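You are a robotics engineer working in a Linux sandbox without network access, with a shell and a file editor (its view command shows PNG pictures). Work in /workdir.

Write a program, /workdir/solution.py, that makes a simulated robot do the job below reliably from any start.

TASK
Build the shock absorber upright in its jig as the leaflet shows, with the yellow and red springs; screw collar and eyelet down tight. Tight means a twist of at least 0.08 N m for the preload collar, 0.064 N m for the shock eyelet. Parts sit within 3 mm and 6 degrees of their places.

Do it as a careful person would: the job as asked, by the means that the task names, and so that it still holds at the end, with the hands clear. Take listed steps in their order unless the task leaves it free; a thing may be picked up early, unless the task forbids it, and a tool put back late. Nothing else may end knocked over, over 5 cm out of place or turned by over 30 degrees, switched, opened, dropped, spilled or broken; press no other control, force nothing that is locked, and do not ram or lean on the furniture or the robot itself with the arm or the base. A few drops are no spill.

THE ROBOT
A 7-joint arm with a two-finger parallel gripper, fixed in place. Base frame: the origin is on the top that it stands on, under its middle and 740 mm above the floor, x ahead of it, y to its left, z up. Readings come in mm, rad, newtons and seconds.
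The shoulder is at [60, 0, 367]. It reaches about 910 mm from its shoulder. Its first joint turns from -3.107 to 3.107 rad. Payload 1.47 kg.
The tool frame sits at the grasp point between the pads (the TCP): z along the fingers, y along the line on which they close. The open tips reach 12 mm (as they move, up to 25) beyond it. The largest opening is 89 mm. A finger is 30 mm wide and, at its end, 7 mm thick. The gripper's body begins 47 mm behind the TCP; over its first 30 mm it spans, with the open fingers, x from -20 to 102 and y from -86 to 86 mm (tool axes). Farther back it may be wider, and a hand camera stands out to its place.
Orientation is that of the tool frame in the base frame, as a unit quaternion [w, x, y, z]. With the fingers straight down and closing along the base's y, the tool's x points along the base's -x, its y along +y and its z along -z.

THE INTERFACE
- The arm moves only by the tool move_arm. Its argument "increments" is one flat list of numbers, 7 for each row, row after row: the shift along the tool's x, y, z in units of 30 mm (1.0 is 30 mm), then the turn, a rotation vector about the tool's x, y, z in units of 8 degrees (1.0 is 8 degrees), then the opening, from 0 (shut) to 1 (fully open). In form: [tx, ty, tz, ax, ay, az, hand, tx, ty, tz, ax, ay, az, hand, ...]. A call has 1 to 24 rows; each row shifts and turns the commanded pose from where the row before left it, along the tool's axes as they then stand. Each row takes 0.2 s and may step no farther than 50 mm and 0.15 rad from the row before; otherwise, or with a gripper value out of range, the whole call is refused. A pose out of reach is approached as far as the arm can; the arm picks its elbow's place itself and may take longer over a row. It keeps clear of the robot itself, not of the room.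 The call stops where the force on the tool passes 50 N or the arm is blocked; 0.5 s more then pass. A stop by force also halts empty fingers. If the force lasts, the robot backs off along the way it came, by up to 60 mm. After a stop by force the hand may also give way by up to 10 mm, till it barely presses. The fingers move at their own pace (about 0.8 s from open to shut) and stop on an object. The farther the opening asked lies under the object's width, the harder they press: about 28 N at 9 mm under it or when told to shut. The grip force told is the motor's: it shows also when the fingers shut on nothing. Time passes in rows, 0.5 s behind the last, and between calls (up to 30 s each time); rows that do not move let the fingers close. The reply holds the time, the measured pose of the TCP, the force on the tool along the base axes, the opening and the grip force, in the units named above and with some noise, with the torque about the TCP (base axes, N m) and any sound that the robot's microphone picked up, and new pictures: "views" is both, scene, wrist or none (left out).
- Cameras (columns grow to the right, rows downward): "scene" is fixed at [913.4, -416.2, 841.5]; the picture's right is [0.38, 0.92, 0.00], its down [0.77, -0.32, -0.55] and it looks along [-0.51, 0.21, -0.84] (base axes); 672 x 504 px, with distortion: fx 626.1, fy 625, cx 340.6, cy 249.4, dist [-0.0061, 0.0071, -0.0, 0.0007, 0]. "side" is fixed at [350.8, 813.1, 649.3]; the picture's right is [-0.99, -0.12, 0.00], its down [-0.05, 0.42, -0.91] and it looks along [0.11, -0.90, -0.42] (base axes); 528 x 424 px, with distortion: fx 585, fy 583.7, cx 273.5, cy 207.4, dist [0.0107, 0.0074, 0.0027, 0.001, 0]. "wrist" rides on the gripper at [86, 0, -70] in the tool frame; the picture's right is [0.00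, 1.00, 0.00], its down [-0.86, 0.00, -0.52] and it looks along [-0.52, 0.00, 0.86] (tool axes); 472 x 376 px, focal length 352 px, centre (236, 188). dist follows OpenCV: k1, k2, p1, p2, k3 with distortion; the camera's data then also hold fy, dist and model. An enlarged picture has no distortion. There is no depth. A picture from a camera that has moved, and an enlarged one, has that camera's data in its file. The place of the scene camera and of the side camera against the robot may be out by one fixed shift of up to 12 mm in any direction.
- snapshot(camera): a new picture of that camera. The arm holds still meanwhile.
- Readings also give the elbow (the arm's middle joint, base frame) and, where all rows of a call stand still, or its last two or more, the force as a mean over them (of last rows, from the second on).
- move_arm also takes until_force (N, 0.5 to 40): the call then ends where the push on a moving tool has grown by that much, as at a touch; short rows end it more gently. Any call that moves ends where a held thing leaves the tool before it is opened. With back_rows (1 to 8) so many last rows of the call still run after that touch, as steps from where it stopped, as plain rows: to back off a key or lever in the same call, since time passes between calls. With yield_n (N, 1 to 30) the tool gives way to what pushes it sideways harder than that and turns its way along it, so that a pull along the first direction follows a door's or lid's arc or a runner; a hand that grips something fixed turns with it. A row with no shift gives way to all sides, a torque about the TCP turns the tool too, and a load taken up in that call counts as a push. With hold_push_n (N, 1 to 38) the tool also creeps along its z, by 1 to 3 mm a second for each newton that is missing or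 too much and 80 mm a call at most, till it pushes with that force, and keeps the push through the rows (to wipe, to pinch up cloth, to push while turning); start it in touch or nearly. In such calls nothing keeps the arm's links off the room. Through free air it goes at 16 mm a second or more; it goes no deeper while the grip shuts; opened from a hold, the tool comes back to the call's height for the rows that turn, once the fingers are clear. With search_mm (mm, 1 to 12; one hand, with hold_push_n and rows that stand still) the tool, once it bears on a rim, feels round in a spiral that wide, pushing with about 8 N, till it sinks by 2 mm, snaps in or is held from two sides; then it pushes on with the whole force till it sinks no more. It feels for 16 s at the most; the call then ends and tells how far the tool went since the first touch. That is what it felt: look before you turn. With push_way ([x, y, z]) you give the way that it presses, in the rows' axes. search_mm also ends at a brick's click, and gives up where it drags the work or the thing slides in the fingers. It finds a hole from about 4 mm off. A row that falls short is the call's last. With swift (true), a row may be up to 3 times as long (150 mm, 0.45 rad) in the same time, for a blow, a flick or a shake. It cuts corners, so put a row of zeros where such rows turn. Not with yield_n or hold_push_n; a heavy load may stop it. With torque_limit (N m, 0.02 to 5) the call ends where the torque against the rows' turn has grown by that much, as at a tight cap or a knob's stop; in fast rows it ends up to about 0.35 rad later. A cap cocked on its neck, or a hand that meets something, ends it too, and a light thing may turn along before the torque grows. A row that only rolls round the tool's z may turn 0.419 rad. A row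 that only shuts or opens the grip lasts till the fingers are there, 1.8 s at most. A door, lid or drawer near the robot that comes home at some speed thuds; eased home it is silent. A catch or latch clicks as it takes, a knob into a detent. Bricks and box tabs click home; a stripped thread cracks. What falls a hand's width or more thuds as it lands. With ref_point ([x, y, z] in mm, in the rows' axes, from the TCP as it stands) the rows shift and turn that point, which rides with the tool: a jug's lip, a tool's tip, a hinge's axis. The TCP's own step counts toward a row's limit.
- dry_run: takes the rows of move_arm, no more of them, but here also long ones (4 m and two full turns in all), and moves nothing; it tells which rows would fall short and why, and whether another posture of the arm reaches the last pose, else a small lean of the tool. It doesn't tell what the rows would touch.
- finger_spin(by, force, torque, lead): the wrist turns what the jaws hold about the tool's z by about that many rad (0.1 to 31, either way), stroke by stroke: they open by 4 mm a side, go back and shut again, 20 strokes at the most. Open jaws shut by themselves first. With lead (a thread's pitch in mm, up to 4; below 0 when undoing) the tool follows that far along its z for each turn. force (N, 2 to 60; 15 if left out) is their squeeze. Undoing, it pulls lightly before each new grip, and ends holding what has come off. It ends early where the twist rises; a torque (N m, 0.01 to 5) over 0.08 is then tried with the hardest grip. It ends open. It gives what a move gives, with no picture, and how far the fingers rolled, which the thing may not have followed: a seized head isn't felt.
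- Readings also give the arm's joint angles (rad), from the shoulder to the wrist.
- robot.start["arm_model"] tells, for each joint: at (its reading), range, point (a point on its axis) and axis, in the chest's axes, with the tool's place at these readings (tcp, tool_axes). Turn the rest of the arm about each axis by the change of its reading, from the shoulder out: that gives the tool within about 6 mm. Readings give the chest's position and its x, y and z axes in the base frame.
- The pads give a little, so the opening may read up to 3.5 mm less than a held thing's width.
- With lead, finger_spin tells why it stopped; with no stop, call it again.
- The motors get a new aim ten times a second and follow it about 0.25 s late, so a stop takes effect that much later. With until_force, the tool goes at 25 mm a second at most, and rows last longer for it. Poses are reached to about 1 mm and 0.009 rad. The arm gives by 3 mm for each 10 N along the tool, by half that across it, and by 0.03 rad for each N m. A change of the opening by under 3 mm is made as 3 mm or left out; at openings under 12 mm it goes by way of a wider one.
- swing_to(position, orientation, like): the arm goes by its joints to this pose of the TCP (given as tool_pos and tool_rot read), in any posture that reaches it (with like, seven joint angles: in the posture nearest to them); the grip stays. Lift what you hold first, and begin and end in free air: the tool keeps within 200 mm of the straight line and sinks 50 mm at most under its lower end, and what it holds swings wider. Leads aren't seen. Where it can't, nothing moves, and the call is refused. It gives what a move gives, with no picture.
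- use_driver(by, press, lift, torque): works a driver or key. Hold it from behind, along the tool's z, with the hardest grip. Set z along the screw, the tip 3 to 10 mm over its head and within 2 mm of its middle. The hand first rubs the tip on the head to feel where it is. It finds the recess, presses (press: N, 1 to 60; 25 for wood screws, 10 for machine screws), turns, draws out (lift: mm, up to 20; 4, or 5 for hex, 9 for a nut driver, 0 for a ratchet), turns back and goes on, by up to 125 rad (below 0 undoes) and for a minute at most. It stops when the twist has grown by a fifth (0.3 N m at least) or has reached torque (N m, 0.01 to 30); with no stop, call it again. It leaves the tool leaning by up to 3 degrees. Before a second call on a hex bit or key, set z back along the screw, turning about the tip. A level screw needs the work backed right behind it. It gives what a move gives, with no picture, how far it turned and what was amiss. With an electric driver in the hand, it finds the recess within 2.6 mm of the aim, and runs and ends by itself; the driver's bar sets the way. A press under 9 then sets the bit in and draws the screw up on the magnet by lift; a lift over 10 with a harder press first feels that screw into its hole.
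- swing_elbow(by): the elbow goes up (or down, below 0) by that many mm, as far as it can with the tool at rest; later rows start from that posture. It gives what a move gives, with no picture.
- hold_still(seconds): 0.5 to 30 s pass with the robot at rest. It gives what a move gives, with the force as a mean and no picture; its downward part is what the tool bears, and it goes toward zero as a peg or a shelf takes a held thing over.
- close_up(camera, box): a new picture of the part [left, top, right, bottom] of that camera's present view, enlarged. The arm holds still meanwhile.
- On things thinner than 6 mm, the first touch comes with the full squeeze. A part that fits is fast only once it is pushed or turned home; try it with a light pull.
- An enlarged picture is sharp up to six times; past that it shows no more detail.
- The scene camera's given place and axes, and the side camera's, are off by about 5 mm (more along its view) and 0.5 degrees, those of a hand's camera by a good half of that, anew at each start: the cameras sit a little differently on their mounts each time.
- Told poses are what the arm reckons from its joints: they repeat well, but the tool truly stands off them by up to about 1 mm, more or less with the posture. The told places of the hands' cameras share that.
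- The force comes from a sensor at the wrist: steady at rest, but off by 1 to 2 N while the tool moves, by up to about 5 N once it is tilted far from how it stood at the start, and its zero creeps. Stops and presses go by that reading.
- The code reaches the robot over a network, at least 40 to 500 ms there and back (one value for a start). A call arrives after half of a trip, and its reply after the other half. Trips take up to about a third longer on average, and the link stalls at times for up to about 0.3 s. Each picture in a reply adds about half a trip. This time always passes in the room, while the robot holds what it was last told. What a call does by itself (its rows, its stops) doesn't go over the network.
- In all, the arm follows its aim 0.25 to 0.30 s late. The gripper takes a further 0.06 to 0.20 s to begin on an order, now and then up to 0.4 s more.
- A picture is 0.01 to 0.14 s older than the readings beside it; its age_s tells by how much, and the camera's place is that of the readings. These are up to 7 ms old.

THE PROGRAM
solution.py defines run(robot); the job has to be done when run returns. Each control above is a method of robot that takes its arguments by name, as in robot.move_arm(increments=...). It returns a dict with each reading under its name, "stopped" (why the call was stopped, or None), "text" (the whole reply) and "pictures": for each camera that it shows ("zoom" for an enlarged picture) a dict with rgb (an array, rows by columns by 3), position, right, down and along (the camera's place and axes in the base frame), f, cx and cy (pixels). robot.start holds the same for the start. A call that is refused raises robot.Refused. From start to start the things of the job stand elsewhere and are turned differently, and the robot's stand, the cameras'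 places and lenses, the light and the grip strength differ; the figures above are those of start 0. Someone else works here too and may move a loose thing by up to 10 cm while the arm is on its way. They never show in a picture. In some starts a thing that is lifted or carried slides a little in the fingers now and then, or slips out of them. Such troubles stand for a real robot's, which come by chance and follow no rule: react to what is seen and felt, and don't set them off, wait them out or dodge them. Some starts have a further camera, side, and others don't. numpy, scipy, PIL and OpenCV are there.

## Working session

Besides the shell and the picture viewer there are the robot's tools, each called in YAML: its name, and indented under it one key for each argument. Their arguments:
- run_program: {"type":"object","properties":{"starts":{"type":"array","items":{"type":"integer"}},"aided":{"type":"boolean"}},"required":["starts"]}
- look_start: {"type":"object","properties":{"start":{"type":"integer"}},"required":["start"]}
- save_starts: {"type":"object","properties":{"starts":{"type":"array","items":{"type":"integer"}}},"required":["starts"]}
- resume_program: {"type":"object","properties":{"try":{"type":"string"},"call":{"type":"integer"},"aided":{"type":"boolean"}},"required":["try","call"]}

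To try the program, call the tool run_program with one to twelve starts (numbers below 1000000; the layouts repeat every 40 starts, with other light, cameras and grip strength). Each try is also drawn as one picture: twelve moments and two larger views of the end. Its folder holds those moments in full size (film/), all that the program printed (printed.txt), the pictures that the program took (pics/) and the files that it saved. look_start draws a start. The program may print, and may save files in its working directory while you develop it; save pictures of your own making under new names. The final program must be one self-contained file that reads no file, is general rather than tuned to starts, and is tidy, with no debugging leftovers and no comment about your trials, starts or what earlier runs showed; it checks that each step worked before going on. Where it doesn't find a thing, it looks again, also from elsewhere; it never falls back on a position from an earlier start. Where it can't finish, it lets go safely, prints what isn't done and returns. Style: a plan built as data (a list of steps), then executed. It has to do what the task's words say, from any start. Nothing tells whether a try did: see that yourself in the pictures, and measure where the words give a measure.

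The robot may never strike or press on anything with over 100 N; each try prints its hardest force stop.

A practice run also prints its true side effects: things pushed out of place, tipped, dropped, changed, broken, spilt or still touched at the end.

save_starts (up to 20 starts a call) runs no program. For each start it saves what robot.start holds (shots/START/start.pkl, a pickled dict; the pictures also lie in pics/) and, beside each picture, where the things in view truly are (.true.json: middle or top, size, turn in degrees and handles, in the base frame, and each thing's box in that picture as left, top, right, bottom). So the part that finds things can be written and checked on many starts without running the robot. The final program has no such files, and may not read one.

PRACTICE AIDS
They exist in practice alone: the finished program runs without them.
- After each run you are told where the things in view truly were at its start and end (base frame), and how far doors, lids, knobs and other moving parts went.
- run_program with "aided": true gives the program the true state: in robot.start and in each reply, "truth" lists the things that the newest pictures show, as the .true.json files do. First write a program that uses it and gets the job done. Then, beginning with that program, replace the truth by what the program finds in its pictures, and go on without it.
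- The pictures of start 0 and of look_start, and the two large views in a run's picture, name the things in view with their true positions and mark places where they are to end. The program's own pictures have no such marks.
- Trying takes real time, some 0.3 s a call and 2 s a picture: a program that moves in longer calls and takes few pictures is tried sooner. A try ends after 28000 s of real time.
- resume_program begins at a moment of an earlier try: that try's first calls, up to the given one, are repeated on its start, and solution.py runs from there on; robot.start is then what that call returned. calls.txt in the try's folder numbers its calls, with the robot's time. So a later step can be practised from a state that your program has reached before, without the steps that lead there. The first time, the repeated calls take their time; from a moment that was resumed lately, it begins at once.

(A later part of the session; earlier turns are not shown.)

```bash
cd /workdir; cat src/10_geometry.py src/45_world.py src/50_arm.py
```

```text
import contextlib
import copy
import functools
import itertools
import operator
from dataclasses import dataclass, replace

import cv2
import numpy as np
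from scipy import ndimage
from scipy.spatial import cKDTree
from scipy.spatial.transform import Rotation

# Units: millimetres, radians, newtons. A pose is a 4 x 4 matrix in the base frame.
X, Y, Z = np.eye(3)
DEG = np.pi / 180
BOARD_TOP = 8.0
FULL_OPENING = 89.0


class Trouble(Exception):
    """A step did not go as it should."""


# ---------------------------------------------------------------- geometry

def norm(v):
    return np.linalg.norm(v, axis=-1)


def unit(v):
    v = np.asarray(v, float)
    return v / np.maximum(norm(v), 1e-12)[..., None]


def heading(angle):
    return np.stack([np.cos(angle), np.sin(angle), np.zeros_like(angle)], -1)


def wrap(angle, period=2 * np.pi):
    return (angle + period / 2) % period - period / 2


def pose(position=(0, 0, 0), rotation=np.eye(3)):
    out = np.eye(4)
    out[:3, :3], out[:3, 3] = rotation, position
    return out


def shift(v):
    return pose(v)


def raised_by(T, height):
    return shift(height * Z) @ T


def turn(rotvec, about=(0, 0, 0)):
    rotation = cv2.Rodrigues(np.asarray(rotvec, float))[0]
    return pose(about - rotation @ about, rotation)


def frame(position, z, x=X):
    """The pose whose z axis is z and whose x axis is as near to x as can be."""
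    z = unit(z)
    if norm(np.cross(z, x)) < 1e-6:
        x = np.roll(x, 1)
    y = unit(np.cross(z, x))
    return pose(position, np.column_stack([np.cross(y, z), y, z]))


def inverse(T):
    return pose(-T[:3, :3].T @ T[:3, 3], T[:3, :3].T)


def moved(T, points):
    return np.asarray(points, float) @ T[:3, :3].T + T[:3, 3]


def rotvec_of(T):
    return Rotation.from_matrix(T[..., :3, :3]).as_rotvec()


def angle_between(a, b):
    return np.arccos(np.clip(np.sum(unit(a) * unit(b), -1), -1, 1))


def yaw_of(T):
    return np.arctan2(T[1, 0], T[0, 0])


def gap(A, B):
    """Distance and angle between two poses."""
    return norm(A[:3, 3] - B[:3, 3]), norm(rotvec_of(inverse(A) @ B))


def halfway(A, B):
    return shift((B - A)[:3, 3] / 2) @ A @ turn(rotvec_of(inverse(A) @ B) / 2)


def between(A, B, step, step_angle):
    """Evenly spaced poses on the straight way from A (left out) to B."""
    distance, angle = gap(A, B)
    count = int(max(1, np.ceil(distance / step), np.ceil(angle / step_angle)))
    rotvec = rotvec_of(inverse(A) @ B)
    return [shift((B - A)[:3, 3] * k / count) @ A @ turn(rotvec * k / count) for k in range(1, count + 1)]


# ---------------------------------------------------------------- what stands where

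GROUND = ("table", "board")
# Heights of the parts' middles over the body's middle (the body's: over the jig's), as they come to rest.
SEATS = {"body": 87.3, "collar": -42, "yellow spring": -28, "coupler": -7.9, "red spring": 30.6, "cup": 66.8, "eyelet": 97.3}
BODY_HEIGHT = JIG_HOME[2, 3] + SEATS["body"]
# How far the threaded parts go down from there.
TRAVEL = {"collar": 6, "eyelet": 5}
REVERSIBLE = ("yellow spring", "red spring", "coupler")


def base_of(name):
    return "jig" if name == "body" else "body"


def way_on(name):
    """How far above its seat a part is just clear of the jig or of the rod."""
    return SHAPES[base_of(name)].high[2] - SEATS[name] - SHAPES[name].low[2]


def on_axis(T, height):
    """The point of a pose's z axis at a height."""
    return T[:3, 3] + T[:3, 2] * (height - T[2, 3]) / max(T[2, 2], 0.5)


class World:
    """The poses of all things as last seen, the stack of the assembled ones from the jig up,
    by how many degrees the threaded ones were turned, and which of these are tight."""

    def __init__(self):
        self.poses = {"table": np.eye(4), "stand": np.eye(4)}
        self.stack = ["jig"]
        self.turned, self.tight = {}, set()

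    def move(self, name, T):
        """Notes a thing's new pose; what is stacked on it goes along."""
        if name in self.stack and name in self.poses:
            change = T @ inverse(self.poses[name])
            for upper in self.stack[self.stack.index(name) + 1:]:
                self.poses[upper] = change @ self.poses[upper]
            if name == "body" and T[2, 2] > 0.99:
                self.poses["jig"] = pose(on_axis(T, JIG_HOME[2, 3]), self.poses["jig"][:3, :3])
        self.poses[name] = T

    def strike_off(self, name):
        """Notes that a part, and so all above it, is not on the stack any more."""
        while name in self.stack:
            self.tight.discard(self.stack.pop())

    def seat(self, name):
        base, height = self.poses[base_of(name)], BODY_HEIGHT + (0 if name == "body" else SEATS[name])
        return frame(on_axis(base, height), base[:3, 2], self.poses["jig"][:3, 0])

    def seating_error(self, name):
        """How far a part is beside and above its seat, and how much it leans."""
        T = inverse(self.seat(name)) @ self.poses[name]
        lean = angle_between(T[:3, 2], Z)
        return norm(T[:2, 3]), T[2, 3], min(lean, np.pi - lean) if name in REVERSIBLE else lean

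    def is_seated(self, name):
        beside, above, lean = self.seating_error(name)
        return beside < 7 and -2.5 - TRAVEL.get(name, 0) < above < 2.2 and lean < 4.5 * DEG

    def is_on_the_stack(self, name):
        beside, above, _ = self.seating_error(name)
        return beside < 15 and above > -12

    def things(self, without=()):
        return [(SHAPES[name], T) for name, T in self.poses.items() if name not in without]

    def screens(self, without, point=None, within=130):
        """The things that may hide others, or those of them near a point."""
        return [(shape, T) for shape, T in self.things((*without, *GROUND))
                if point is None or shape.distance(moved(inverse(T), point)) < within]

    def clearance(self, points, needs, without=(), enough=20.0):
        """The least room (at most `enough`) that each set of points (sets x points x 3) has to spare."""
        room = np.full(len(points), enough)
        owner = np.repeat(np.arange(len(points)), points.shape[1])
        needs, points = np.tile(needs, len(points)), points.reshape(-1, 3)
        for shape, T in self.things(without):
            top = T[2, 3] + np.maximum(T[2, :3] * shape.low, T[2, :3] * shape.high).sum()
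            near = np.flatnonzero(points[:, 2] - needs < top + enough)
            local = moved(inverse(T), points[near])
            close = np.maximum(shape.low - local, local - shape.high).max(1) - needs[near] < enough
            near = near[close]
            np.minimum.at(room, owner[near], shape.distance(local[close]) - needs[near])
        return room

    def hand_clearance(self, tools, opening, without=(), load=None, enough=20.0):
        """The room round the hand, and round the points of its load, at each of the tool poses."""
        points, needs = hand_points(round(opening))
        if load is not None:
            points, needs = np.vstack([points, load]), np.r_[needs, np.zeros(len(load))]
        tools = np.reshape(tools, (-1, 4, 4))
        placed = points @ tools[:, :3, :3].transpose(0, 2, 1) + tools[:, None, :3, 3]
        return self.clearance(placed, needs, without, enough)

    def arm_clearance(self, kinematics, postures):
        tools, joints, _ = kinematics.forward(postures)
        balls = [tools[:, :3, 3] - tools[:, :3, 2] * back for back in (205, 245)]
        balls += [joints[:, 5] + (joints[:, 3] - joints[:, 5]) * share for share in (0, 0.25, 0.5, 0.75, 1)]
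        return self.clearance(np.stack(balls, 1), np.array([48, 48, 72, 66, 66, 70, 75.0]), ("stand",))

    def in_sight(self, point, eye, without=()):
        return not any(shape.hides(moved(inverse(T), [point]), moved(inverse(T), eye))[0]
                       for shape, T in self.things(without))


# ---------------------------------------------------------------- moving

class NoWay(Trouble):
    """The arm cannot get there."""


@dataclass
class Option:
    """One way to do a piece of work: the tool poses that it passes, the first in free air."""
    cost: float
    path: list
    detail: object = None
    posture: np.ndarray = None


def folding(q):
    """By how much postures draw the wrist in too close to the shoulder."""
    return np.maximum(np.maximum(q[:, 3] - 2.85, -0.7 - q[:, 1]), 0)


def awkwardness(q):
    """The cost of postures with the wrist straight or bent far, or the elbow stretched, folded or out to the side."""
    wrist = np.interp(q[:, 5], [-1.7, -1.2, -0.8, -0.35, 0, 0.35, 0.9, 1.7, 2.1, 3.1], [2, 0.7, 0.7, 1.3, 3.5, 0.7, 0, 0, 0.5, 4])
    return wrist + 4 * np.maximum(0.9 - q[:, 3], 0) + 4 * folding(q) + 0.5 * np.abs(q[:, 2])


class Arm:
    """Moves the hand clear of everything in the world, and takes the wrist camera's pictures."""

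    def __init__(self, robot, world):
        self.robot, self.world, self.lens = robot, world, Lens()
        self.kinematics = Kinematics(robot.start)
        self.note(robot.start)
        self.aim, self.opening = self.tool, min(self.width, FULL_OPENING)
        self.load = self.load_points = None
        self.blank = View(robot.start["pictures"]["wrist"], self.lens)
        self.mount = inverse(self.tool) @ self.blank.told

    def note(self, reply):
        w, x, y, z = reply["tool_rot"]
        self.tool = pose(reply["tool_pos"], Rotation.from_quat([x, y, z, w]).as_matrix())
        self.joints, self.width = np.array(reply["joint angles"]), reply["grip_width"]
        self.force = np.array(reply.get("mean force") or reply["contact_force"])
        self.torque = np.array(reply["wrist_torque"])
        self.stopped = reply["stopped"]
        if self.stopped:
            self.aim = self.tool

    def rows(self, poses):
        rows, last = [], self.aim
        for T in poses:
            step, last = inverse(last) @ T, T
            rows += [*step[:3, 3] / 30, *rotvec_of(step) / (8 * DEG), self.opening / FULL_OPENING]
        return [float(value) for value in rows]

    def go(self, *goals, step=35, **options):
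        """Goes straight from goal to goal, a row at least for each. Gives why it stopped early, if it did."""
        poses = [T for A, B in zip((self.aim, *goals), goals) for T in between(A, B, step, 0.14)]
        for first in range(0, len(poses), 24):
            batch = poses[first:first + 24]
            reply = self.robot.move_arm(increments=self.rows(batch), **options)
            self.aim = batch[-1]
            self.note(reply)
            self.check_load()
            if self.stopped:
                return self.stopped
        return None

    def go_freely(self, *goals, **options):
        """Goes through free air. Half of what it misses the goal by is made up for in the next move."""
        if self.go(*goals, **options):
            raise Trouble(f"the arm was stopped: {self.stopped}")
        self.aim = halfway(self.aim, self.tool)

    def rise_to(self, height):
        self.go_freely(shift(max(height - self.aim[2, 3], 0) * Z) @ self.aim)

    def set_opening(self, opening):
        self.opening = float(np.clip(opening, 0, FULL_OPENING))
        self.go(self.aim, self.aim)

    def carry(self, name, in_hand=None):
        """Notes which part the fingers hold, if any, and its pose in the tool frame."""
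        self.load = name and (name, in_hand)
        self.load_points = name and moved(in_hand, SHAPES[name].surface(6))

    def check_load(self):
        if self.load and self.width < 5:
            name = self.load[0]
            self.carry(None)
            raise Trouble(f"the {name} slipped out of the fingers")

    def room_at(self, tools):
        """The room round the hand as it is now, were it at these poses."""
        return self.world.hand_clearance(tools, self.width, load=self.load_points)

    def reaches(self, goals):
        """Whether the robot itself finds the straight ways through these goals within reach."""
        poses = [T for A, B in zip((self.aim, *goals), goals) for T in between(A, B, 150, 0.5)]
        return not self.robot.dry_run(increments=self.rows(poses[:24])).get("would fall short")

    def rank(self, options):
        """The options that the arm can carry out, each with its first posture, cheapest first."""
        if not options:
            return []
        kinematics = self.kinematics
        paths = np.array([option.path for option in options])
        bearing = np.arctan2(paths[:, 0, 1, 3], paths[:, 0, 0, 3] - kinematics.points[0, 0])
        seeds = [np.tile(self.joints, (len(options), 1))]
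        for forearm, wrist, roll in ((0, 1.1, 0), (0, 1.1, 3), (1.5, 0.9, 0), (-1.5, 0.9, 0), (0, -0.7, 0), (3, -0.7, 0)):
            seeds.append(np.column_stack([bearing, np.tile([0.2, 0, 2, forearm, wrist, roll], (len(options), 1))]))
        swivels = (0, 0.6, -0.6) if len(options) <= 50 else (0,)
        owner = np.tile(np.arange(len(options)), len(seeds) * len(swivels))
        first, good = kinematics.solve(paths[owner, 0], np.vstack(seeds * len(swivels)), 24,
                                       np.repeat(swivels, len(seeds) * len(options)))
        good &= kinematics.room(first) > 0.08
        owner, first = owner[good], first[good]
        q, strain = first, np.zeros(len(first))
        for k in range(paths.shape[1]):
            if not len(q):
                return []
            q, good = kinematics.solve(paths[owner, k], q, 5)
            room = kinematics.room(q)
            strain = np.maximum(strain, awkwardness(q) + 8 * np.maximum(0.3 - room, 0))
            good &= (room > 0.08) & (q[:, 3] > 0.6) & (self.world.arm_clearance(kinematics, q) > 5)
            owner, first, q, strain = owner[good], first[good], q[good], strain[good]
        costs = np.array([options[k].cost for k in owner]) + strain + 0.12 * norm(first - self.joints)
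        ranked = {}
        for k in np.argsort(costs):
            option = options[owner[k]]
            ranked.setdefault(owner[k], Option(costs[k], option.path, option.detail, first[k]))
        return list(ranked.values())

    def enter(self, options):
        """Goes to the first pose of the best option that proves workable, and gives that option."""
        for option in self.rank(options)[:8]:
            if self.travel(option.posture):
                self.go_freely(option.path[0])
                if len(option.path) == 1 or self.reaches(option.path[1:]):
                    return option
        raise NoWay("the arm finds no way to get there")

    def route(self, posture, height, straight):
        """Postures on the way to another: up to a height, across (if asked, in a straight line), and down."""
        kinematics = self.kinematics
        pieces = np.ceil(np.max(np.abs(posture - self.joints) / [0.7, 0.9, 0.9, 0.9, 1.3, 1.1, 2.0]))
        shares = np.linspace(0, 1, int(pieces) + 1)[:, None]
        postures = self.joints + shares * (posture - self.joints)
        goals = kinematics.forward(postures)[0]
        if straight:
            goals[:, :3, 3] = goals[0, :3, 3] + shares * (goals[-1] - goals[0])[:3, 3]
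        goals[:, 2, 3] = np.maximum(goals[:, 2, 3], height)
        postures = np.clip(kinematics.solve(goals, postures, 10)[0], kinematics.low + 0.05, kinematics.high - 0.05)
        postures[:, 5] = np.copysign(np.maximum(np.abs(postures[:, 5]), 0.3), postures[:, 5])
        route = [self.joints]
        for q in (*postures, posture):
            if q is posture or min(norm(q - route[-1]), norm(q - posture)) > 0.06:
                route.append(q)
        return route

    def route_is_clear(self, route):
        postures = np.vstack([np.linspace(a, b, int(np.abs(b - a).max() / 0.04) + 2) for a, b in zip(route, route[1:])])
        tools = self.kinematics.forward(postures)[0]
        room = self.room_at(tools)
        from_ends = np.minimum(norm(tools[:, :3, 3] - tools[0, :3, 3]), norm(tools[:, :3, 3] - tools[-1, :3, 3]))
        ends = min(room[0], room[-1], 15)
        return (room[-1] > 0 and np.all(room >= np.minimum(15, ends - 1 + 0.2 * from_ends))
                and folding(postures).max() < folding(postures[[0, -1]]).max() + 0.1
                and tools[:, 2, 3].min() > min(tools[0, 2, 3], tools[-1, 2, 3], 150) - 10
                and self.world.arm_clearance(self.kinematics, postures).min() > 0)

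    def travel(self, posture):
        """Swings to a posture, no higher than needed to stay clear. Tells whether it got there."""
        for straight, height in itertools.product((True, False), (0, 140, 190, 250, 310, 380, 460)):
            route = self.route(posture, height, straight)
            if self.route_is_clear(route) and all(self.swing(q) for q in route[1:]):
                return True
        return False

    def swing(self, posture):
        """Goes to a posture by the joints, or failing that by rows along the same way. Tells whether it got there."""
        way = self.kinematics.forward(np.linspace(self.joints, posture, 7)[1:])[0]
        x, y, z, w = Rotation.from_matrix(way[-1, :3, :3]).as_quat().tolist()
        try:
            reply = self.robot.swing_to(position=way[-1, :3, 3].tolist(), orientation=[w, x, y, z], like=posture.tolist())
        except self.robot.Refused:
            if not self.reaches(way):
                return False
            self.go_freely(*way)
        else:
            self.aim = way[-1]
            self.note(reply)
            self.check_load()
            if self.stopped:
                raise Trouble(f"the arm was stopped: {self.stopped}")
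        return np.abs(self.joints - posture).max() < 0.7

    def view_from(self, tool):
        """The wrist camera as it would stand at a pose of the tool, to foresee what it would show."""
        view = copy.copy(self.blank)
        view.told, view.tool = tool @ self.mount, tool
        view.hand = [(fingers(round(self.width)), np.eye(4))] + ([(SHAPES[self.load[0]], self.load[1])] if self.load else [])
        return view

    def picture(self, points=None, radius=0):
        """A wrist picture: the whole view, or enlarged on what lies within a radius of the points."""
        view = self.view_from(self.tool)
        if points is None:
            picture = self.robot.snapshot(camera="wrist")["pictures"]["wrist"]
        else:
            points = np.atleast_2d(points)
            uv, margin, size = view.project(points), radius / view.pixel(points)[:, None], view.size
            low, high = (uv - margin).min(0), (uv + margin).max(0)
            half = np.clip(np.max((high - low) / size) / 2, 1 / 12, 1 / 2) * size
            middle = np.clip((low + high) / 2, half, size - half)
            box = [float(value) for value in (*(middle - half), *(middle + half))]
            picture = self.robot.close_up(camera="wrist", box=box)["pictures"]["zoom"]
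        tool = self.tool.copy()
        tool[:3, 3] = picture["position"] - tool[:3, :3] @ self.mount[:3, 3]
        return View(picture, self.lens, tool, view.hand)

    def look_from(self, point, distance, slant, shun=(), without=(), rolls=None):
        """Aims the wrist camera at a point, slanted about this much and well apart from the shunned eyes."""
        options = []
        for lean in (slant, abs(slant - 17 * DEG), slant + 15 * DEG, slant + 28 * DEG):
            for bearing in np.arange(0, 360, 30) * DEG:
                way = np.sin(lean) * heading(bearing) + np.cos(lean) * Z
                eye = point + distance * way
                sides = unit(np.cross(way, heading(np.arange(4) * np.pi / 2 + 0.1)))
                if (all(angle_between(way, other - point) > 33 * DEG for other in shun)
                        and all(self.world.in_sight(point + 20 * way + 22 * side, eye, (*GROUND, *without)) for side in sides)):
                    for roll in np.arange(0, 360, 60) * DEG if rolls is None else rolls:
                        tool = frame(eye, -way, heading(roll)) @ inverse(self.mount)
                        options.append(Option(2.5 * abs(lean - slant) + 0.6 * angle_between(tool[:3, 2], -Z), [tool]))
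        options.sort(key=lambda option: option.cost + 0.3 * gap(option.path[0], self.tool)[1])
        for first in range(0, len(options), 100):
            batch = options[first:first + 100]
            room = self.room_at([option.path[0] for option in batch])
            batch = [option for option, spare in zip(batch, room) if spare >= 18]
            if self.rank(batch):
                return self.enter(batch)
        raise NoWay("the arm finds no place to look from")
```

```bash
cd /workdir; cat src/60_scout.py src/70_grips.py; cat dev/hooks.py; cat lg.sh tw.sh
```

```text
# ---------------------------------------------------------------- finding things

LOOSE = ("body", "green spring", "red spring", "yellow spring", "collar", "cup", "eyelet", "coupler")
OVER_THE_BOARD = ((190, 70), (190, -80), (0, -80), (-190, -80), (-190, 70), (0, 70))
ROUND_THE_BOARD = ((330, 120), (330, -110), (100, -150), (-100, -150), (-330, -110), (-330, 120), (-100, 150), (100, 150))


class Moved(Trouble):
    """A thing is no longer where it was seen."""


class Scout:
    """Keeps the world up to date with the cameras."""

    def __init__(self, robot, arm, world):
        self.robot, self.arm, self.world = robot, arm, world
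        self.fixed_views = []
        self.handled = set()
        self.calibrated = False

    def overview(self, points, distance=400):
        """Whole wrist pictures from above those of the points that the arm can look at."""
        views = []
        for point in points:
            with contextlib.suppress(NoWay):
                self.arm.look_from(point, distance, 12 * DEG, without=self.world.stack)
                views.append(self.arm.picture())
        return views

    def find_bench(self):
        """Finds the board and the leaflet roughly: by the fixed cameras, failing that by the wrist camera."""
        cameras = [name for name in self.robot.start["pictures"] if name != "wrist"]
        self.fixed_views = [View(self.robot.start["pictures"]["scene"], Lens())]
        board = find_board(self.fixed_views)
        self.arm.set_opening(FULL_OPENING)
        self.arm.rise_to(380)
        wrist_views = []
        for bearing in np.array([0, -40, 40, -80, 80, -120, 120]) * DEG:
            if board is None:
                wrist_views += self.overview([450 * heading(bearing)], 560)
                self.fixed_views = [View(self.robot.snapshot(camera=name)["pictures"][name], Lens()) for name in cameras]
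                board = find_board(self.fixed_views + wrist_views)
        if board is None:
            raise Trouble("the kit's board is nowhere to be seen")
        self.world.poses.update(board=board, fittings=board, jig=board @ JIG_HOME,
                                leaflet=find_leaflet(board, self.fixed_views + wrist_views))

    def calibrate_camera(self):
        """Learns the wrist camera's colour cast from the grey board, and its error on the hand from the jig."""
        arm, board = self.arm, self.world.poses["board"]
        arm.lens.error = np.eye(4)
        views = self.overview([self.world.poses["jig"][:3, 3]])
        grid = flat_poses(np.arange(-120, 121, 8), np.arange(-90, 91, 8), [0.0])[:, :3, 3] + BOARD_TOP * Z
        colours = colours_at(moved(board, grid), views) + 1
        arm.lens.gain = np.median(colours.mean(1, keepdims=True) / colours, 0).astype(np.float32)
        fits = [recognise("jig", point, views) for point in candidates("jig", views, board, self.screens("jig"))[:2]]
        score, jig = max(fits, key=lambda found: found[0], default=(0, None))
        if score < 0.4:
            raise Trouble("the jig is not to be seen")
        self.world.move("jig", jig)
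        middle, views = jig[:3, 3], []
        for distance, slant, roll in ((330, 5, 90), (330, 5, -90), (200, 25, -90), (200, 25, 0), (200, 25, 90), (200, 25, 180)):
            rolls = np.arctan2(middle[1], middle[0]) + (roll + np.array([-20, 0, 20])) * DEG
            with contextlib.suppress(NoWay):
                arm.look_from(middle, distance, slant * DEG, without=("jig",), rolls=rolls)
                views.append(arm.picture(middle, 70))
        jig = calibrate(arm.lens, SHAPES["jig"], jig, views)
        if len(views) < 4 or min(agreement(SHAPES["jig"], jig, [view], reach=0.9) for view in views) < SURE - 0.15:
            raise Trouble("the wrist camera's views of the jig do not agree")
        self.world.move("jig", jig)
        self.calibrated = True

    def survey(self):
        """Looks over the whole board and finds every thing that is not yet assembled."""
        poses = self.world.poses
        views = self.overview(moved(poses["board"], [(x, y, 15) for x, y in OVER_THE_BOARD]))
        poses["board"] = poses["fittings"] = refine_board(poses["board"], views)
        poses["leaflet"] = find_leaflet(poses["board"], self.fixed_views + views)
        if "body" not in self.handled:
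            poses.setdefault("body", poses["board"] @ BODY_HOME)
        taken = [*self.world.stack[1:], *(self.arm.load or ())[:1]]
        doubtful = [name for name in ("jig", *LOOSE) if name not in taken and not self.spot(name, views)]
        for name in doubtful:
            self.search(name, views)
        if not any(self.world.is_on_the_stack(name) for name in self.handled.difference(taken)):
            self.check_stack(views)

    def check_stack(self, views):
        """Strikes off the stack, from the top down, the parts that are seen not to sit on it."""
        world = self.world
        for name in world.stack[:0:-1]:
            if not self.confirm(name, world.poses[name][:3, 3], world.poses[name]):
                self.spot(name, views, where_it_was=False)
            if world.is_seated(name):
                return
            on_the_stack = world.is_on_the_stack(name)
            world.strike_off(name)
            if on_the_stack:
                return

    def measure_jig(self):
        """Sees from low on two sides how the jig is turned, since screwing may have dragged it round."""
        world, views = self.world, []
        last = world.poses["jig"]
        block = last[:3, 3] + 10 * Z
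        for _ in range(2):
            self.arm.look_from(block, 220, 52 * DEG, [view.eye for view in views], ["fittings", *world.stack])
            views.append(self.arm.picture(block, 55))
        guesses = [last @ turn(angle * DEG * Z) for angle in range(-36, 13, 4)]
        score, T = best_fit(SHAPES["jig"], guesses, views, freedom=ON_BOARD, screens=world.screens(["jig"], block))
        if score < SURE - 0.1:
            raise Moved("the jig is no longer where it was")
        world.poses["jig"] = T

    def spot(self, name, views, where_it_was=True):
        """Looks for a thing in wide views, first where it last was. Tells whether it is beyond doubt."""
        last = self.world.poses.get(name)
        places = [(last[:3, 3], last)] if where_it_was and last is not None else []
        places += [(point, None) for point in candidates(name, views, self.world.poses["board"], self.screens(name))[:2]]
        for point, expected in places:
            score, T = recognise(name, point, views, self.screens(name, point), expected, name in self.handled)
            if score > (SURE - 0.1 if name in ("jig", "body") and expected is not None else 0.68):
                if name != "jig" or gap(T, last)[0] > 4:
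                    self.world.move(name, T)
                return True
        return False

    def screens(self, name, point=None):
        """What may hide a thing; the stack does not count for the jig, since it goes where the jig goes."""
        if name == "jig":
            return self.world.screens(self.world.stack, point)
        return self.world.screens([name], point)

    def confirm(self, name, point, expected=None):
        """Takes two close looks at a place. Tells whether the thing is there, and if so notes its pose."""
        size = norm(SHAPES[name].high[1:])
        near = [name, "fittings", *(self.world.stack if point[2] > 55 or name == "jig" else ())]
        slant = (50 if point[2] > 55 else 28) * DEG
        views = []
        with contextlib.suppress(NoWay):
            for _ in range(2):
                self.arm.look_from(point, 205 + 0.5 * size, slant, [view.eye for view in views], near)
                views.append(self.arm.picture(point, size + (22 if expected is not None else 32)))
        if not views:
            return False
        screens = self.screens(name, point)
        score, T = recognise(name, point, views, screens, expected, name in self.handled)
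        if score < SURE or min(agreement(SHAPES[name], T, [view], screens) for view in views) < SURE - 0.1:
            return False
        self.world.move(name, T)
        return True

    def search(self, name, views=None):
        """Looks for a thing all over the board, on the stack if it may have got there, and round the board."""
        board, tried = self.world.poses["board"], []
        for stations in (OVER_THE_BOARD, ROUND_THE_BOARD):
            views = views or self.overview(moved(board, [(x, y, 15) for x, y in stations]))
            for point in candidates(name, views, board, self.screens(name)):
                if all(norm(point - other) > 15 for other in tried):
                    tried.append(point)
                    score, T = recognise(name, point, views, self.screens(name, point), None, name in self.handled)
                    if self.confirm(name, T[:3, 3] if score > 0.4 else point, T if score > 0.4 else None):
                        return
            if name in self.handled and stations is OVER_THE_BOARD:
                for height in np.arange(0, way_on(name), 25):
                    T = raised_by(self.world.seat(name), height)
                    if self.confirm(name, T[:3, 3], T):
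                        return
            views = None
        raise Trouble(f"the {name} is nowhere to be seen")

    def locate(self, name):
        """Measures a thing's pose closely, searching for it if it is no longer where it was."""
        last = self.world.poses.get(name)
        if last is None or not self.confirm(name, last[:3, 3], last):
            self.search(name)
        return self.world.poses[name]


# ---------------------------------------------------------------- grips and seats

@dataclass(frozen=True, eq=False)
class Grip:
    """A pose of the tool in a part's frame, and the width that the fingers close on.

    For a level grip the frame is first turned about the part's axis till its x axis points up."""
    tool: np.ndarray
    width: float
    cost: float
    level: bool = True


def grip_pose(lean, height, x, z):
    """The tool leaning against the part's axis, whose point at this height lies at (x, 0, z) in the tool.

    With a lean above nought the camera is on the low side."""
    return frame(height * Z, -Z, -X) @ turn(-lean * DEG * Y) @ shift([-x, 0, -z])


def corner_pose(lean, height, width):
    """A grip on a flat round thing: the fingers' lowest corner is at this height, close by the axis."""
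    inset = np.interp(abs(lean), [0, 30], [15.3, 2.0])
    x = np.copysign(15.3 - inset * np.cos(lean * DEG), lean)
    return grip_pose(lean, height, x, tip_reach(width) + inset * np.sin(abs(lean) * DEG))


def ring_grips(width, lowest, usual):
    return [Grip(corner_pose(lean, lowest + rise, width), width, abs(lean - usual) / 40 + 0.4 * rise)
            for lean in (usual, usual - 7, -22, 0, 22) for rise in (0, 1.5, 3)]


def spring_grips(length):
    upright = [Grip(grip_pose(lean, length / 2 - 10, 0, 15), 36, abs(lean + 33) / 40) for lean in (-33, -42, -20, 0)]
    sideways = [Grip(grip_pose(lean, height, 0, 15), 36, 0.6 + abs(lean - 45) / 150 + abs(height - length / 6) / 60)
                for lean in (45, 60, 75, 90, -90, -75, -62) for height in {0, length / 2 - 17.5}]
    return upright + sideways


def eyelet_grips():
    across_the_head = [Grip(frame(8 * Z, Y, side * Z) @ turn(skew * DEG * Z) @ corner_pose(lean, rise - 3.2, 21), 21,
                            abs(lean + 40) / 60 + 0.5 * (side < 0) + abs(skew) / 20 + 0.4 * rise, level=False)
                       for side in (1, -1) for lean in (-40, -25, 0, 20) for skew in (0, -25, 25) for rise in (0, 1.5)]
    end_to_end = [Grip(frame([0, 0, 0], X, side * Y) @ corner_pose(lean, rise - 5, 37) @ shift(-x * X), 37,
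                       1 + abs(x) / 20 + 0.3 * rise)
                  for side in (1, -1) for lean, x in ((0, 0), (0, 9), (0, -9), (20, 0), (-20, 0), (-35, 0), (-50, 0))
                  for rise in (0, 2)]
    return across_the_head + end_to_end


GRIPS = {
    "body": [Grip(grip_pose(lean, height, 0, 19.5), 23.8, abs(lean - 42) / 50 + abs(height + 25) / 30)
             for lean in (42, 50, 60, 75) for height in (-27, -25, -23, -21, -10)],
    "collar": ring_grips(41, -4.5, -36),
    "yellow spring": spring_grips(35),
    "coupler": ring_grips(37.8, -4.0, -33),
    "red spring": spring_grips(70),
    "cup": ring_grips(37.8, -3.5, -33),
    "eyelet": eyelet_grips(),
}


def symmetries(name):
    """The turns after which a part serves as it did before."""
    spins = [turn(angle * DEG * Z) for angle in range(0, 360, 180 if name in ("body", "eyelet") else 15)]
    return spins + ([turn(np.pi * X) @ spin for spin in spins] if name in REVERSIBLE else [])


# How a part is lowered on to its seat, if not as the rings and springs: millimetres a row, force that ends it, size of a nudge.
TOUCH = {"body": (2.0, 5, 2.0), "eyelet": (0.8, 3.5, 1.2)}


@dataclass(frozen=True)
class Thread:
    """How a threaded part is screwed down. Angles are in degrees; the first lean and stroke are the best."""
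    pitch: float
    width: float
    opening: float
    grip_height: float
    leans: tuple
    strokes: tuple
    piece: float
    near: float
    readings: int


# A stroke is made in pieces, and in small steps once the twist or the count of turns says that the end is near.
# A part is tight after so many firm readings in a row. The eyelet's strokes end in line with the jig's block,
# as the leaflet shows it from above.
THREADS = {"collar": Thread(1.5, 41, 57, -45, (42, 38, 50, 60), (120, 80, 60, 40), 20, 0.1, 4),
           "eyelet": Thread(1.0, 10, 30, 104, (0, 15, -15), (180,), 30, 0.11, 1)}
HARD_STOP = 0.27


import signal as _signal, threading as _threading, os as _os
def _watchdog(seconds):
    t=_threading.Timer(seconds,lambda:_os._exit(3)); t.daemon=True; t.start()
import pickle, time, traceback
_L=open('log.txt','w'); _t0=time.time(); _S={'n':0,'clock':0,'truth':{},'tag':''}
def log(*a):
    _L.write('%6.1f '%_S['clock']+' '.join(str(np.round(x,2).tolist()) if isinstance(x,(np.ndarray,np.floating,float)) else str(x) for x in a)+'\n'); _L.flush()
NAMES={'shock jig':'jig','shock body':'body','preload collar':'collar','short spring':'yellow spring','spring coupler':'coupler','long red spring':'red spring','spring cup':'cup','shock eyelet':'eyelet','long green spring':'green spring','shock kit board':'board','shock leaflet':'leaflet'}
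class Spy:
    def __init__(s,robot):
        s.r=robot; s.Refused=robot.Refused; s.start=robot.start; s.calls=0; s.see(robot.start)
    def see(s,o):
        if 'clock' in o: _S['clock']=o['clock']
        t=o.get('truth')
        if t:
            for x in (t['things'] if isinstance(t,dict) else t): _S['truth'][NAMES.get(x['name'],x['name'])]=x
    def __getattr__(s,name):
        f=getattr(s.r,name)
        def call(**kw):
            try: o=f(**kw)
            except s.Refused as e:
                log('   REFUSED',name,str(e)[:100],np.array(kw.get('like',0))); raise
            s.calls+=1; s.see(o)
            if name=='swing_to' and np.abs(np.array(o['joint angles'])-kw['like']).max()>0.35: log(' MISS',np.array(kw['like']),np.array(o['joint angles']))
            if name=='dry_run':
                if o.get('would fall short'): log('   dry',str(o['would fall short'])[:200])
            elif 'tool_pos' in o:
                log('   #%d'%s.calls,name[:5],len(kw.get('increments',[]))//7,{k:v for k,v in kw.items() if k not in('increments','position','orientation','like')} or '',o['tool_pos'],'F',o.get('mean force') or o['contact_force'],'T',o['wrist_torque'],'w',o['grip_width'],'q',np.array(o['joint angles']),(o['stopped'] or '')[:110],o.get('sound',''),o.get('sounds',''))
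            return o
        return call
_vinit=View.__init__
def _view(self,picture,lens,tool=None,hand=()):
    opening=round(2*(hand[0][0].solids[0].place[1,3]-3.5)) if hand else 0
    _vinit(self,picture,lens,tool,hand); _S['n']+=1; self.number=_S['n']
    d={k:v for k,v in picture.items() if k!='rgb'}; d.update(jpg=cv2.imencode('.png',self.rgb[:,:,::-1])[1],tool=tool,opening=opening,load=(_NAME[id(hand[1][0])],hand[1][1]) if len(hand)>1 else None,error=lens.error.copy(),gain=lens.gain.copy(),truth=dict(_S['truth']),tag=_S['tag'],number=_S['n'])
    with open('views.pkl','ab') as f: pickle.dump(d,f)
    log('   view',_S['n'],_S['tag'])
View.__init__=_view
def _p(T):
    return '%s ax%s yaw%.1f'%(np.round(T[:3,3],1).tolist(),np.round(T[:3,2],3).tolist(),np.degrees(yaw_of(T)))
def _tr(n):
    t=_S['truth'].get(n); return '' if not t else ' TRUE %s tilt%s yaw%s'%(t['centre'],t.get('tilt'),t.get('yaw'))
_NAME={id(v):k for k,v in SHAPES.items()}; _D={'depth':0}
def _wrap(owner,name,after=None):
    f=getattr(owner,name) if owner else globals()[name]
    def g(*a,**k):
        if owner:
            old=_S['tag']; _S['tag']=name+':'+str(a[1] if len(a)>1 and isinstance(a[1],str) else ''); log('>>',_S['tag'])
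        t0=time.process_time()
        if not owner: _D['depth']+=1
        try: r=f(*a,**k)
        except Trouble as e: log('!!',name,e); raise
        except Exception: log('!! CRASH',traceback.format_exc()); raise
        finally:
            if owner: _S['tag']=old
            else: _D['depth']-=1
        if after and _D['depth']==0: after(r,a,k,time.process_time()-t0)
        return r
    if owner: setattr(owner,name,g)
    else: globals()[name]=g
def _rec(kind,shape,score,T,views,guess=None):
    with open('fits.pkl','ab') as f: pickle.dump(dict(kind=kind,name=shape,score=score,T=T,guess=guess,views=[v.number for v in views],hand=any(v.tool is not None and np.allclose(v.tool,np.eye(4)) for v in views),tag=_S['tag'],clock=_S['clock']),f)
def _fit(r,a,k,t):
    n=_NAME.get(id(a[0]),'?'); log(' fit',n,'%.2f'%r[0],_p(r[1]),'d',(r[1]-a[1])[:3,3],'r',np.degrees(rotvec_of(r[1]@inverse(a[1]))),_tr(n)); _rec('fit',n,r[0],r[1],a[2],a[1])
def _recog(r,a,k,t):
    log(' rec',a[0],'%.2f'%r[0],_p(r[1]),'%.1fs'%t,_tr(a[0])); _rec('rec',a[0],r[0],r[1],a[2][:3])
_wrap(None,'fit',_fit); _wrap(None,'best_fit',lambda r,a,k,t: (log(' best',_NAME.get(id(a[0])),'%.2f'%r[0],_p(r[1]),'%.1fs'%t),_rec('best',_NAME.get(id(a[0])),r[0],r[1],a[2]))); _wrap(None,'recognise',_recog)
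for _n in ('check_stack','measure_jig','find_bench','calibrate_camera','survey','search','confirm'): _wrap(Scout,_n)
for _n in ('assemble','pick','put_on','tighten','measure_base','measure_in_hand','set_down','recover'):
    if hasattr(Worker,_n): _wrap(Worker,_n)
for _n in ('ways_to_grip','ways_to_turn'): _wrap(Planner,_n,lambda r,a,k,t: log(' options',len(r),'%.1fs'%t))
def _se(self,name,_f=World.seating_error):
    r=_f(self,name)
    if r[0]<30 and _S.get('se')!=r: _S['se']=r; log(' seating',name,'beside %.1f above %.1f lean %.1f'%(r[0],r[1],np.degrees(r[2])))
    return r
World.seating_error=_se
def _tw(self,axis,_f=Worker.twist):
    r=_f(self,axis); log(' twist %.3f'%r); return r
Worker.twist=_tw
def _en(self,options,_f=Arm.enter):
    r=_f(self,options)
    if len(r.path)>1: log(' entered cost %.2f'%r.cost,'of',len(options),'last',_p(r.path[-1]),'x',r.path[-1][:3,0],[(round(d.cost,2),round(np.degrees(np.arctan2(-d.tool[2,0],-d.tool[2,2])))) if isinstance(d,Grip) else d for d in (r.detail if isinstance(r.detail,tuple) else ()) if not isinstance(d,np.ndarray)])
    return r
Arm.enter=_en
_lg=Worker.let_go
def _letgo(self,opening):
    n=self.arm.load[0]; _lg(self,opening); log(' letgo',n,_p(self.world.poses[n]),'height %.1f'%(inverse(self.world.seat(n))@self.world.poses[n])[2,3])
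Worker.let_go=_letgo
_run=run
def run(robot):
    _watchdog(3300)
    try: _run(Spy(robot))
    except Exception:
        log(traceback.format_exc()); print('CRASH',traceback.format_exc()[-600:])
    log('END real %.0f cpu %.0f'%(time.time()-_t0,time.process_time()))
#!/bin/bash
# lg.sh run [from] [to]: the log without the raw calls
sed -n "/${2:-.}/,/${3:-END}/p" runs/$1/log.txt | grep -v -E "^ *[0-9.]+ +(${HIDE:-#|view|dry|twist})" | grep -v -E '>> (measure_in_hand|confirm|ways_to|measure_base)' | sed -e 's/ax\[/[/; s/, /,/g; s/^ *//; s/  */ /g' | cut -c1-${W:-170}
#!/bin/bash
# tw.sh run part head tail
sed -n "/>> tighten:$2/,/ rec $2/p" runs/$1/log.txt | grep -v view | sed -e 's/, /,/g; s/^ *//; s/  */ /g' | awk '/twist/{printf " tw %s", $3; next}{printf "\n%s", $0}' | sed 's/move_//' > tmp/t4.txt; head -$3 tmp/t4.txt | cut -c1-160; echo ...; tail -$4 tmp/t4.txt | cut -c1-160
```

```bash
cd /workdir; for d in runs/033_*; do echo "$d: $(grep -c MISS $d/log.txt) miss, $(grep -c REFUSED $d/log.txt) refused, $(grep -c CRASH $d/log.txt) crash, $(tail -1 $d/log.txt)"; grep letgo $d/log.txt | awk '{printf "%s:%s ", $3, $NF}'; echo; grep '!!' $d/log.txt | cut -c1-150; done
```

```text
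runs/033_start11: 1 miss, 0 refused, 0 crash, 1016.8 END real 1144 cpu 86
body:1.1 collar:0.4 yellow:1.3 coupler:-0.5 red:0.4 cup:0.8 eyelet:-193.4 eyelet:-0.0 
runs/033_start12: 0 miss, 1 refused, 0 crash,  992.6 END real 1133 cpu 84
body:1.0 collar:-1.8 yellow:-0.4 coupler:-0.2 red:-1.4 cup:0.3 eyelet:-0.4 
runs/033_start14: 0 miss, 1 refused, 0 crash, 1048.4 END real 1228 cpu 106
body:0.7 collar:-1.2 yellow:5.4 coupler:-0.1 red:1.5 cup:0.4 eyelet:-0.4 
 163.0 !! pick the arm was stopped: stopped in row 5: the held thing left the tool; the commanded pose is now the measured one
 163.0 !! assemble the arm was stopped: stopped in row 5: the held thing left the tool; the commanded pose is now the measured one
 164.2 !! recover the collar slipped out of the fingers
runs/033_start15: 0 miss, 1 refused, 0 crash,  977.8 END real 1176 cpu 84
body:0.7 collar:-0.1 yellow:0.3 coupler:-0.5 red:0.2 cup:0.3 eyelet:-0.6 
runs/033_start17: 0 miss, 1 refused, 0 crash,  910.5 END real 1013 cpu 80
body:0.4 collar:-0.7 yellow:-0.4 coupler:-0.2 red:0.9 cup:-0.4 eyelet:-0.1 
runs/033_start18: 0 miss, 1 refused, 0 crash,  981.7 END real 1090 cpu 86
body:0.4 collar:0.4 yellow:1.4 coupler:-0.3 red:0.7 cup:0.8 eyelet:-0.6 
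runs/033_start2: 1 miss, 3 refused, 0 crash, 1096.7 END real 1214 cpu 109
body:0.8 collar:-0.9 yellow:0.1 coupler:-0.2 red:-0.3 cup:0.6 eyelet:-0.0 
 450.6 !! pick the fingers met something on the way to the yellow spring
 450.6 !! assemble the fingers met something on the way to the yellow spring
runs/033_start20: 0 miss, 0 refused, 0 crash, 1042.9 END real 1096 cpu 80
body:0.1 collar:-0.5 yellow:0.5 coupler:-0.1 red:-0.7 cup:0.2 eyelet:-0.5 
runs/033_start3: 2 miss, 0 refused, 0 crash, 1172.5 END real 1299 cpu 119
body:0.8 collar:-0.1 yellow:0.2 coupler:0.9 red:-0.2 cup:0.1 eyelet:-195.2 eyelet:0.0 
 441.5 !! tighten the collar is not screwed down tight
runs/033_start5: 1 miss, 1 refused, 0 crash, 1105.7 END real 1231 cpu 79
body:1.6 collar:1.6 yellow:1.2 coupler:-0.4 red:1.5 cup:1.3 eyelet:0.4 
runs/033_start6: 0 miss, 0 refused, 0 crash, 1219.2 END real 1276 cpu 104
body:0.4 collar:-0.5 yellow:0.5 coupler:-0.0 red:-0.7 cup:0.2 eyelet:0.3 
 611.5 !! pick the coupler slipped out of the fingers
 611.5 !! assemble the coupler slipped out of the fingers
runs/033_start8: 0 miss, 0 refused, 0 crash, 1052.6 END real 1168 cpu 86
body:0.5 collar:0.4 yellow:-0.1 coupler:-0.0 red:-0.8 cup:0.5 eyelet:-0.5 
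```

```bash
cd /workdir; ./tw.sh 033_start3 collar 15 30
```

```text
222.0 >> tighten:collar
224.5 #155  2 [463.0,9.9,171.4] F [0.1,-0.23,0.15] T [0.03,0.02,-0.01] w 57.0 q [-0.05,0.29,-0.0,2.13,0.18,1.1,-0.45] 
224.5 >> ways_to_turn:collar
224.5 options 59 1.7s
228.2 #156 swing 0 [425.2,-18.9,127.1] F [0.1,-0.4,0.4] T [0.0,0.0,0.0] w 57.0 q [-0.31,0.44,-0.01,2.15,0.5,1.19,0.39] 
229.1 #157  1 [425.2,-18.8,127.0] F [0.13,-0.35,0.39] T [0.01,-0.02,-0.02] w 57.0 q [-0.31,0.44,-0.01,2.15,0.5,1.19,0.39] 
229.1 entered cost 0.39 of 59 last [405.3,34.2,82.2] ax[-0.337,-0.578,-0.743] yaw59.8 x [0.37,0.64,-0.67] [120]
232.4 #159  12 {'until_force': 7} [405.6,16.2,82.3] F [0.2,-0.3,0.4] T [0.0,0.01,0.0] w 57.0 q [-0.27,0.5,0.03,2.24,0.58,1.04,0.35]  tw 0.000
233.7 #160  3 [408.0,18.1,82.5] F [0.2,-0.6,0.3] T [0.04,-0.01,-0.03] w 57.0 q [-0.21,0.56,0.05,2.11,0.36,1.14,0.27]  tw -0.033
235.0 #161  3 [409.8,21.1,82.8] F [0.0,-0.3,0.2] T [0.03,-0.02,-0.03] w 57.0 q [-0.13,0.62,0.07,2.01,0.17,1.23,0.18]  tw -0.033
236.2 #162  3 [410.4,24.5,82.8] F [0.0,-0.2,0.2] T [0.03,-0.03,-0.02] w 57.0 q [-0.04,0.64,0.1,1.96,-0.02,1.27,0.07]  tw -0.022
237.5 #163  3 [409.8,28.1,83.2] F [0.0,-0.3,0.2] T [0.03,-0.01,-0.02] w 57.0 q [0.04,0.63,0.12,1.98,-0.2,1.27,-0.04]  tw -0.023
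238.8 #164  3 [408.0,31.5,82.9] F [0.2,-0.2,0.4] T [0.06,-0.01,-0.04] w 57.0 q [0.12,0.6,0.15,2.05,-0.38,1.22,-0.15]  tw -0.043
240.1 #165  3 [405.4,33.9,83.8] F [0.1,-0.4,0.3] T [0.07,0.0,-0.04] w 57.0 q [0.18,0.54,0.18,2.17,-0.58,1.14,-0.24]  tw -0.043 tw -0.043
...
440.6 #290 swing 0 [452.9,-5.5,173.7] F [0.1,-0.3,0.2] T [0.03,-0.01,-0.03] w 88.8 q [-0.06,0.21,-0.02,2.23,0.17,1.01,0.34] 
441.5 #291  1 [453.1,-5.2,173.6] F [0.1,-0.34,0.01] T [0.03,0.01,-0.02] w 88.8 q [-0.06,0.21,-0.02,2.23,0.16,1.01,0.33] 
441.5 rec collar 0.79 [399.8,24.7,62.7] ax[-0.002,-0.001,-1.0] yaw-1.5 0.9s TRUE [400.0,25.0,67.0] tilt0 yaw-141.0
507.1 >> tighten:collar
509.6 #334  2 [462.3,11.8,160.6] F [-0.25,-0.41,-0.04] T [0.06,-0.04,-0.03] w 57.0 q [-0.04,0.31,-0.01,2.14,0.19,1.07,-0.45] 
509.6 >> ways_to_turn:collar
509.6 options 59 1.9s
513.5 #335 swing 0 [425.5,-19.8,126.9] F [0.3,-0.3,0.3] T [0.02,-0.01,0.0] w 57.0 q [-0.3,0.44,-0.01,2.15,0.51,1.19,0.38] 
514.4 #336  1 [425.5,-19.5,126.9] F [0.15,-0.45,0.12] T [0.08,0.0,-0.03] w 57.0 q [-0.3,0.44,-0.01,2.15,0.51,1.18,0.38] 
514.4 entered cost 0.40 of 59 last [405.6,34.1,82.2] ax[-0.337,-0.578,-0.743] yaw59.8 x [0.37,0.64,-0.67] [120]
517.9 #338  13 {'until_force': 7} [405.8,15.8,81.9] F [-0.1,-0.3,0.1] T [0.03,-0.03,-0.02] w 57.0 q [-0.27,0.5,0.03,2.24,0.58,1.04,0.35]  tw -0.023
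519.2 #339  3 [408.0,17.7,82.3] F [-0.1,-0.3,-0.2] T [0.05,-0.02,-0.03] w 57.0 q [-0.2,0.57,0.04,2.11,0.37,1.15,0.27]  tw -0.033
520.5 #340  3 [410.2,20.9,83.0] F [0.0,-0.4,0.1] T [0.03,-0.04,-0.04] w 57.0 q [-0.13,0.62,0.06,2.01,0.18,1.23,0.18]  tw -0.044
521.8 #341  3 [411.1,23.8,82.9] F [0.0,-0.4,0.0] T [0.03,-0.03,-0.02] w 57.0 q [-0.04,0.64,0.09,1.96,-0.01,1.28,0.07]  tw -0.024
523.2 #342  3 [410.3,27.9,83.3] F [-0.1,-0.5,0.2] T [0.07,-0.05,-0.04] w 57.0 q [0.04,0.64,0.12,1.97,-0.19,1.27,-0.05]  tw -0.045
524.5 #343  3 [408.4,30.9,83.1] F [-0.1,-0.3,0.1] T [0.04,-0.05,-0.03] w 57.0 q [0.12,0.6,0.15,2.05,-0.38,1.22,-0.16]  tw -0.032
525.8 #344  3 [405.5,34.0,83.5] F [-0.3,-0.4,-0.1] T [0.04,-0.05,0.01] w 57.0 q [0.18,0.54,0.17,2.17,-0.57,1.14,-0.25]  tw 0.011 tw 0.011
527.3 #345  2 [405.5,34.0,83.6] F [-0.1,-0.45,0.15] T [0.05,-0.06,-0.02] w 40.0 q [0.18,0.54,0.17,2.17,-0.57,1.14,-0.24] 
528.2 #346  1 [406.6,33.8,83.6] F [-0.8,2.4,0.5] T [0.08,-0.03,0.12] w 39.6 q [0.17,0.55,0.16,2.14,-0.53,1.16,-0.23]  tw 0.143
529.3 #347  1 [407.4,33.4,83.6] F [0.1,1.8,3.3] T [0.08,0.04,0.34] w 40.0 q [0.16,0.57,0.16,2.11,-0.48,1.18,-0.21]  tw 0.352
530.8 #348  2 [406.9,32.3,83.5] F [0.05,0.15,0.49] T [0.06,-0.01,-0.03] w 57.4 q [0.16,0.57,0.16,2.11,-0.48,1.18,-0.21] 
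531.9 #349  2 [406.9,32.3,83.5] F [0.01,-0.43,0.03] T [0.06,0.0,-0.04] w 57.4 q [0.16,0.57,0.16,2.11,-0.48,1.18,-0.21] 
533.4 #350  4 [433.0,63.0,127.7] F [-0.2,-0.5,0.0] T [0.05,-0.03,-0.02] w 57.4 q [0.19,0.54,0.19,1.98,-0.42,1.34,-0.24] 
534.9 #351  2 [433.2,62.9,127.7] F [-0.02,-0.41,0.06] T [0.05,-0.01,-0.02] w 88.8 q [0.19,0.55,0.19,1.98,-0.42,1.34,-0.24] 
534.9 >> confirm:collar
536.7 #352 swing 0 [453.1,55.2,167.5] F [-0.3,-0.3,0.1] T [0.04,-0.06,0.0] w 88.8 q [0.18,0.24,0.01,2.21,-0.13,1.0,-0.24] 
537.6 #353  1 [453.1,55.3,167.5] F [-0.28,-0.34,0.13] T [0.05,-0.07,0.0] w 88.8 q [0.18,0.24,0.01,2.21,-0.13,1.01,-0.24] 
539.8 #355 swing 0 [452.8,-5.5,167.2] F [-0.2,-0.2,0.1] T [0.02,-0.06,-0.02] w 88.8 q [-0.09,0.22,0.0,2.24,0.16,0.99,0.33] 
540.6 #356  1 [452.8,-5.6,167.2] F [-0.14,-0.18,0.07] T [0.02,-0.05,-0.01] w 88.8 q [-0.09,0.22,0.0,2.24,0.16,0.99,0.33] 
540.6 rec collar 0.85 [400.0,24.5,67.2] ax[-0.001,0.005,1.0] yaw-1.4 0.8s TRUE [400.0,25.0,67.0] tilt0 yaw-142.0
```

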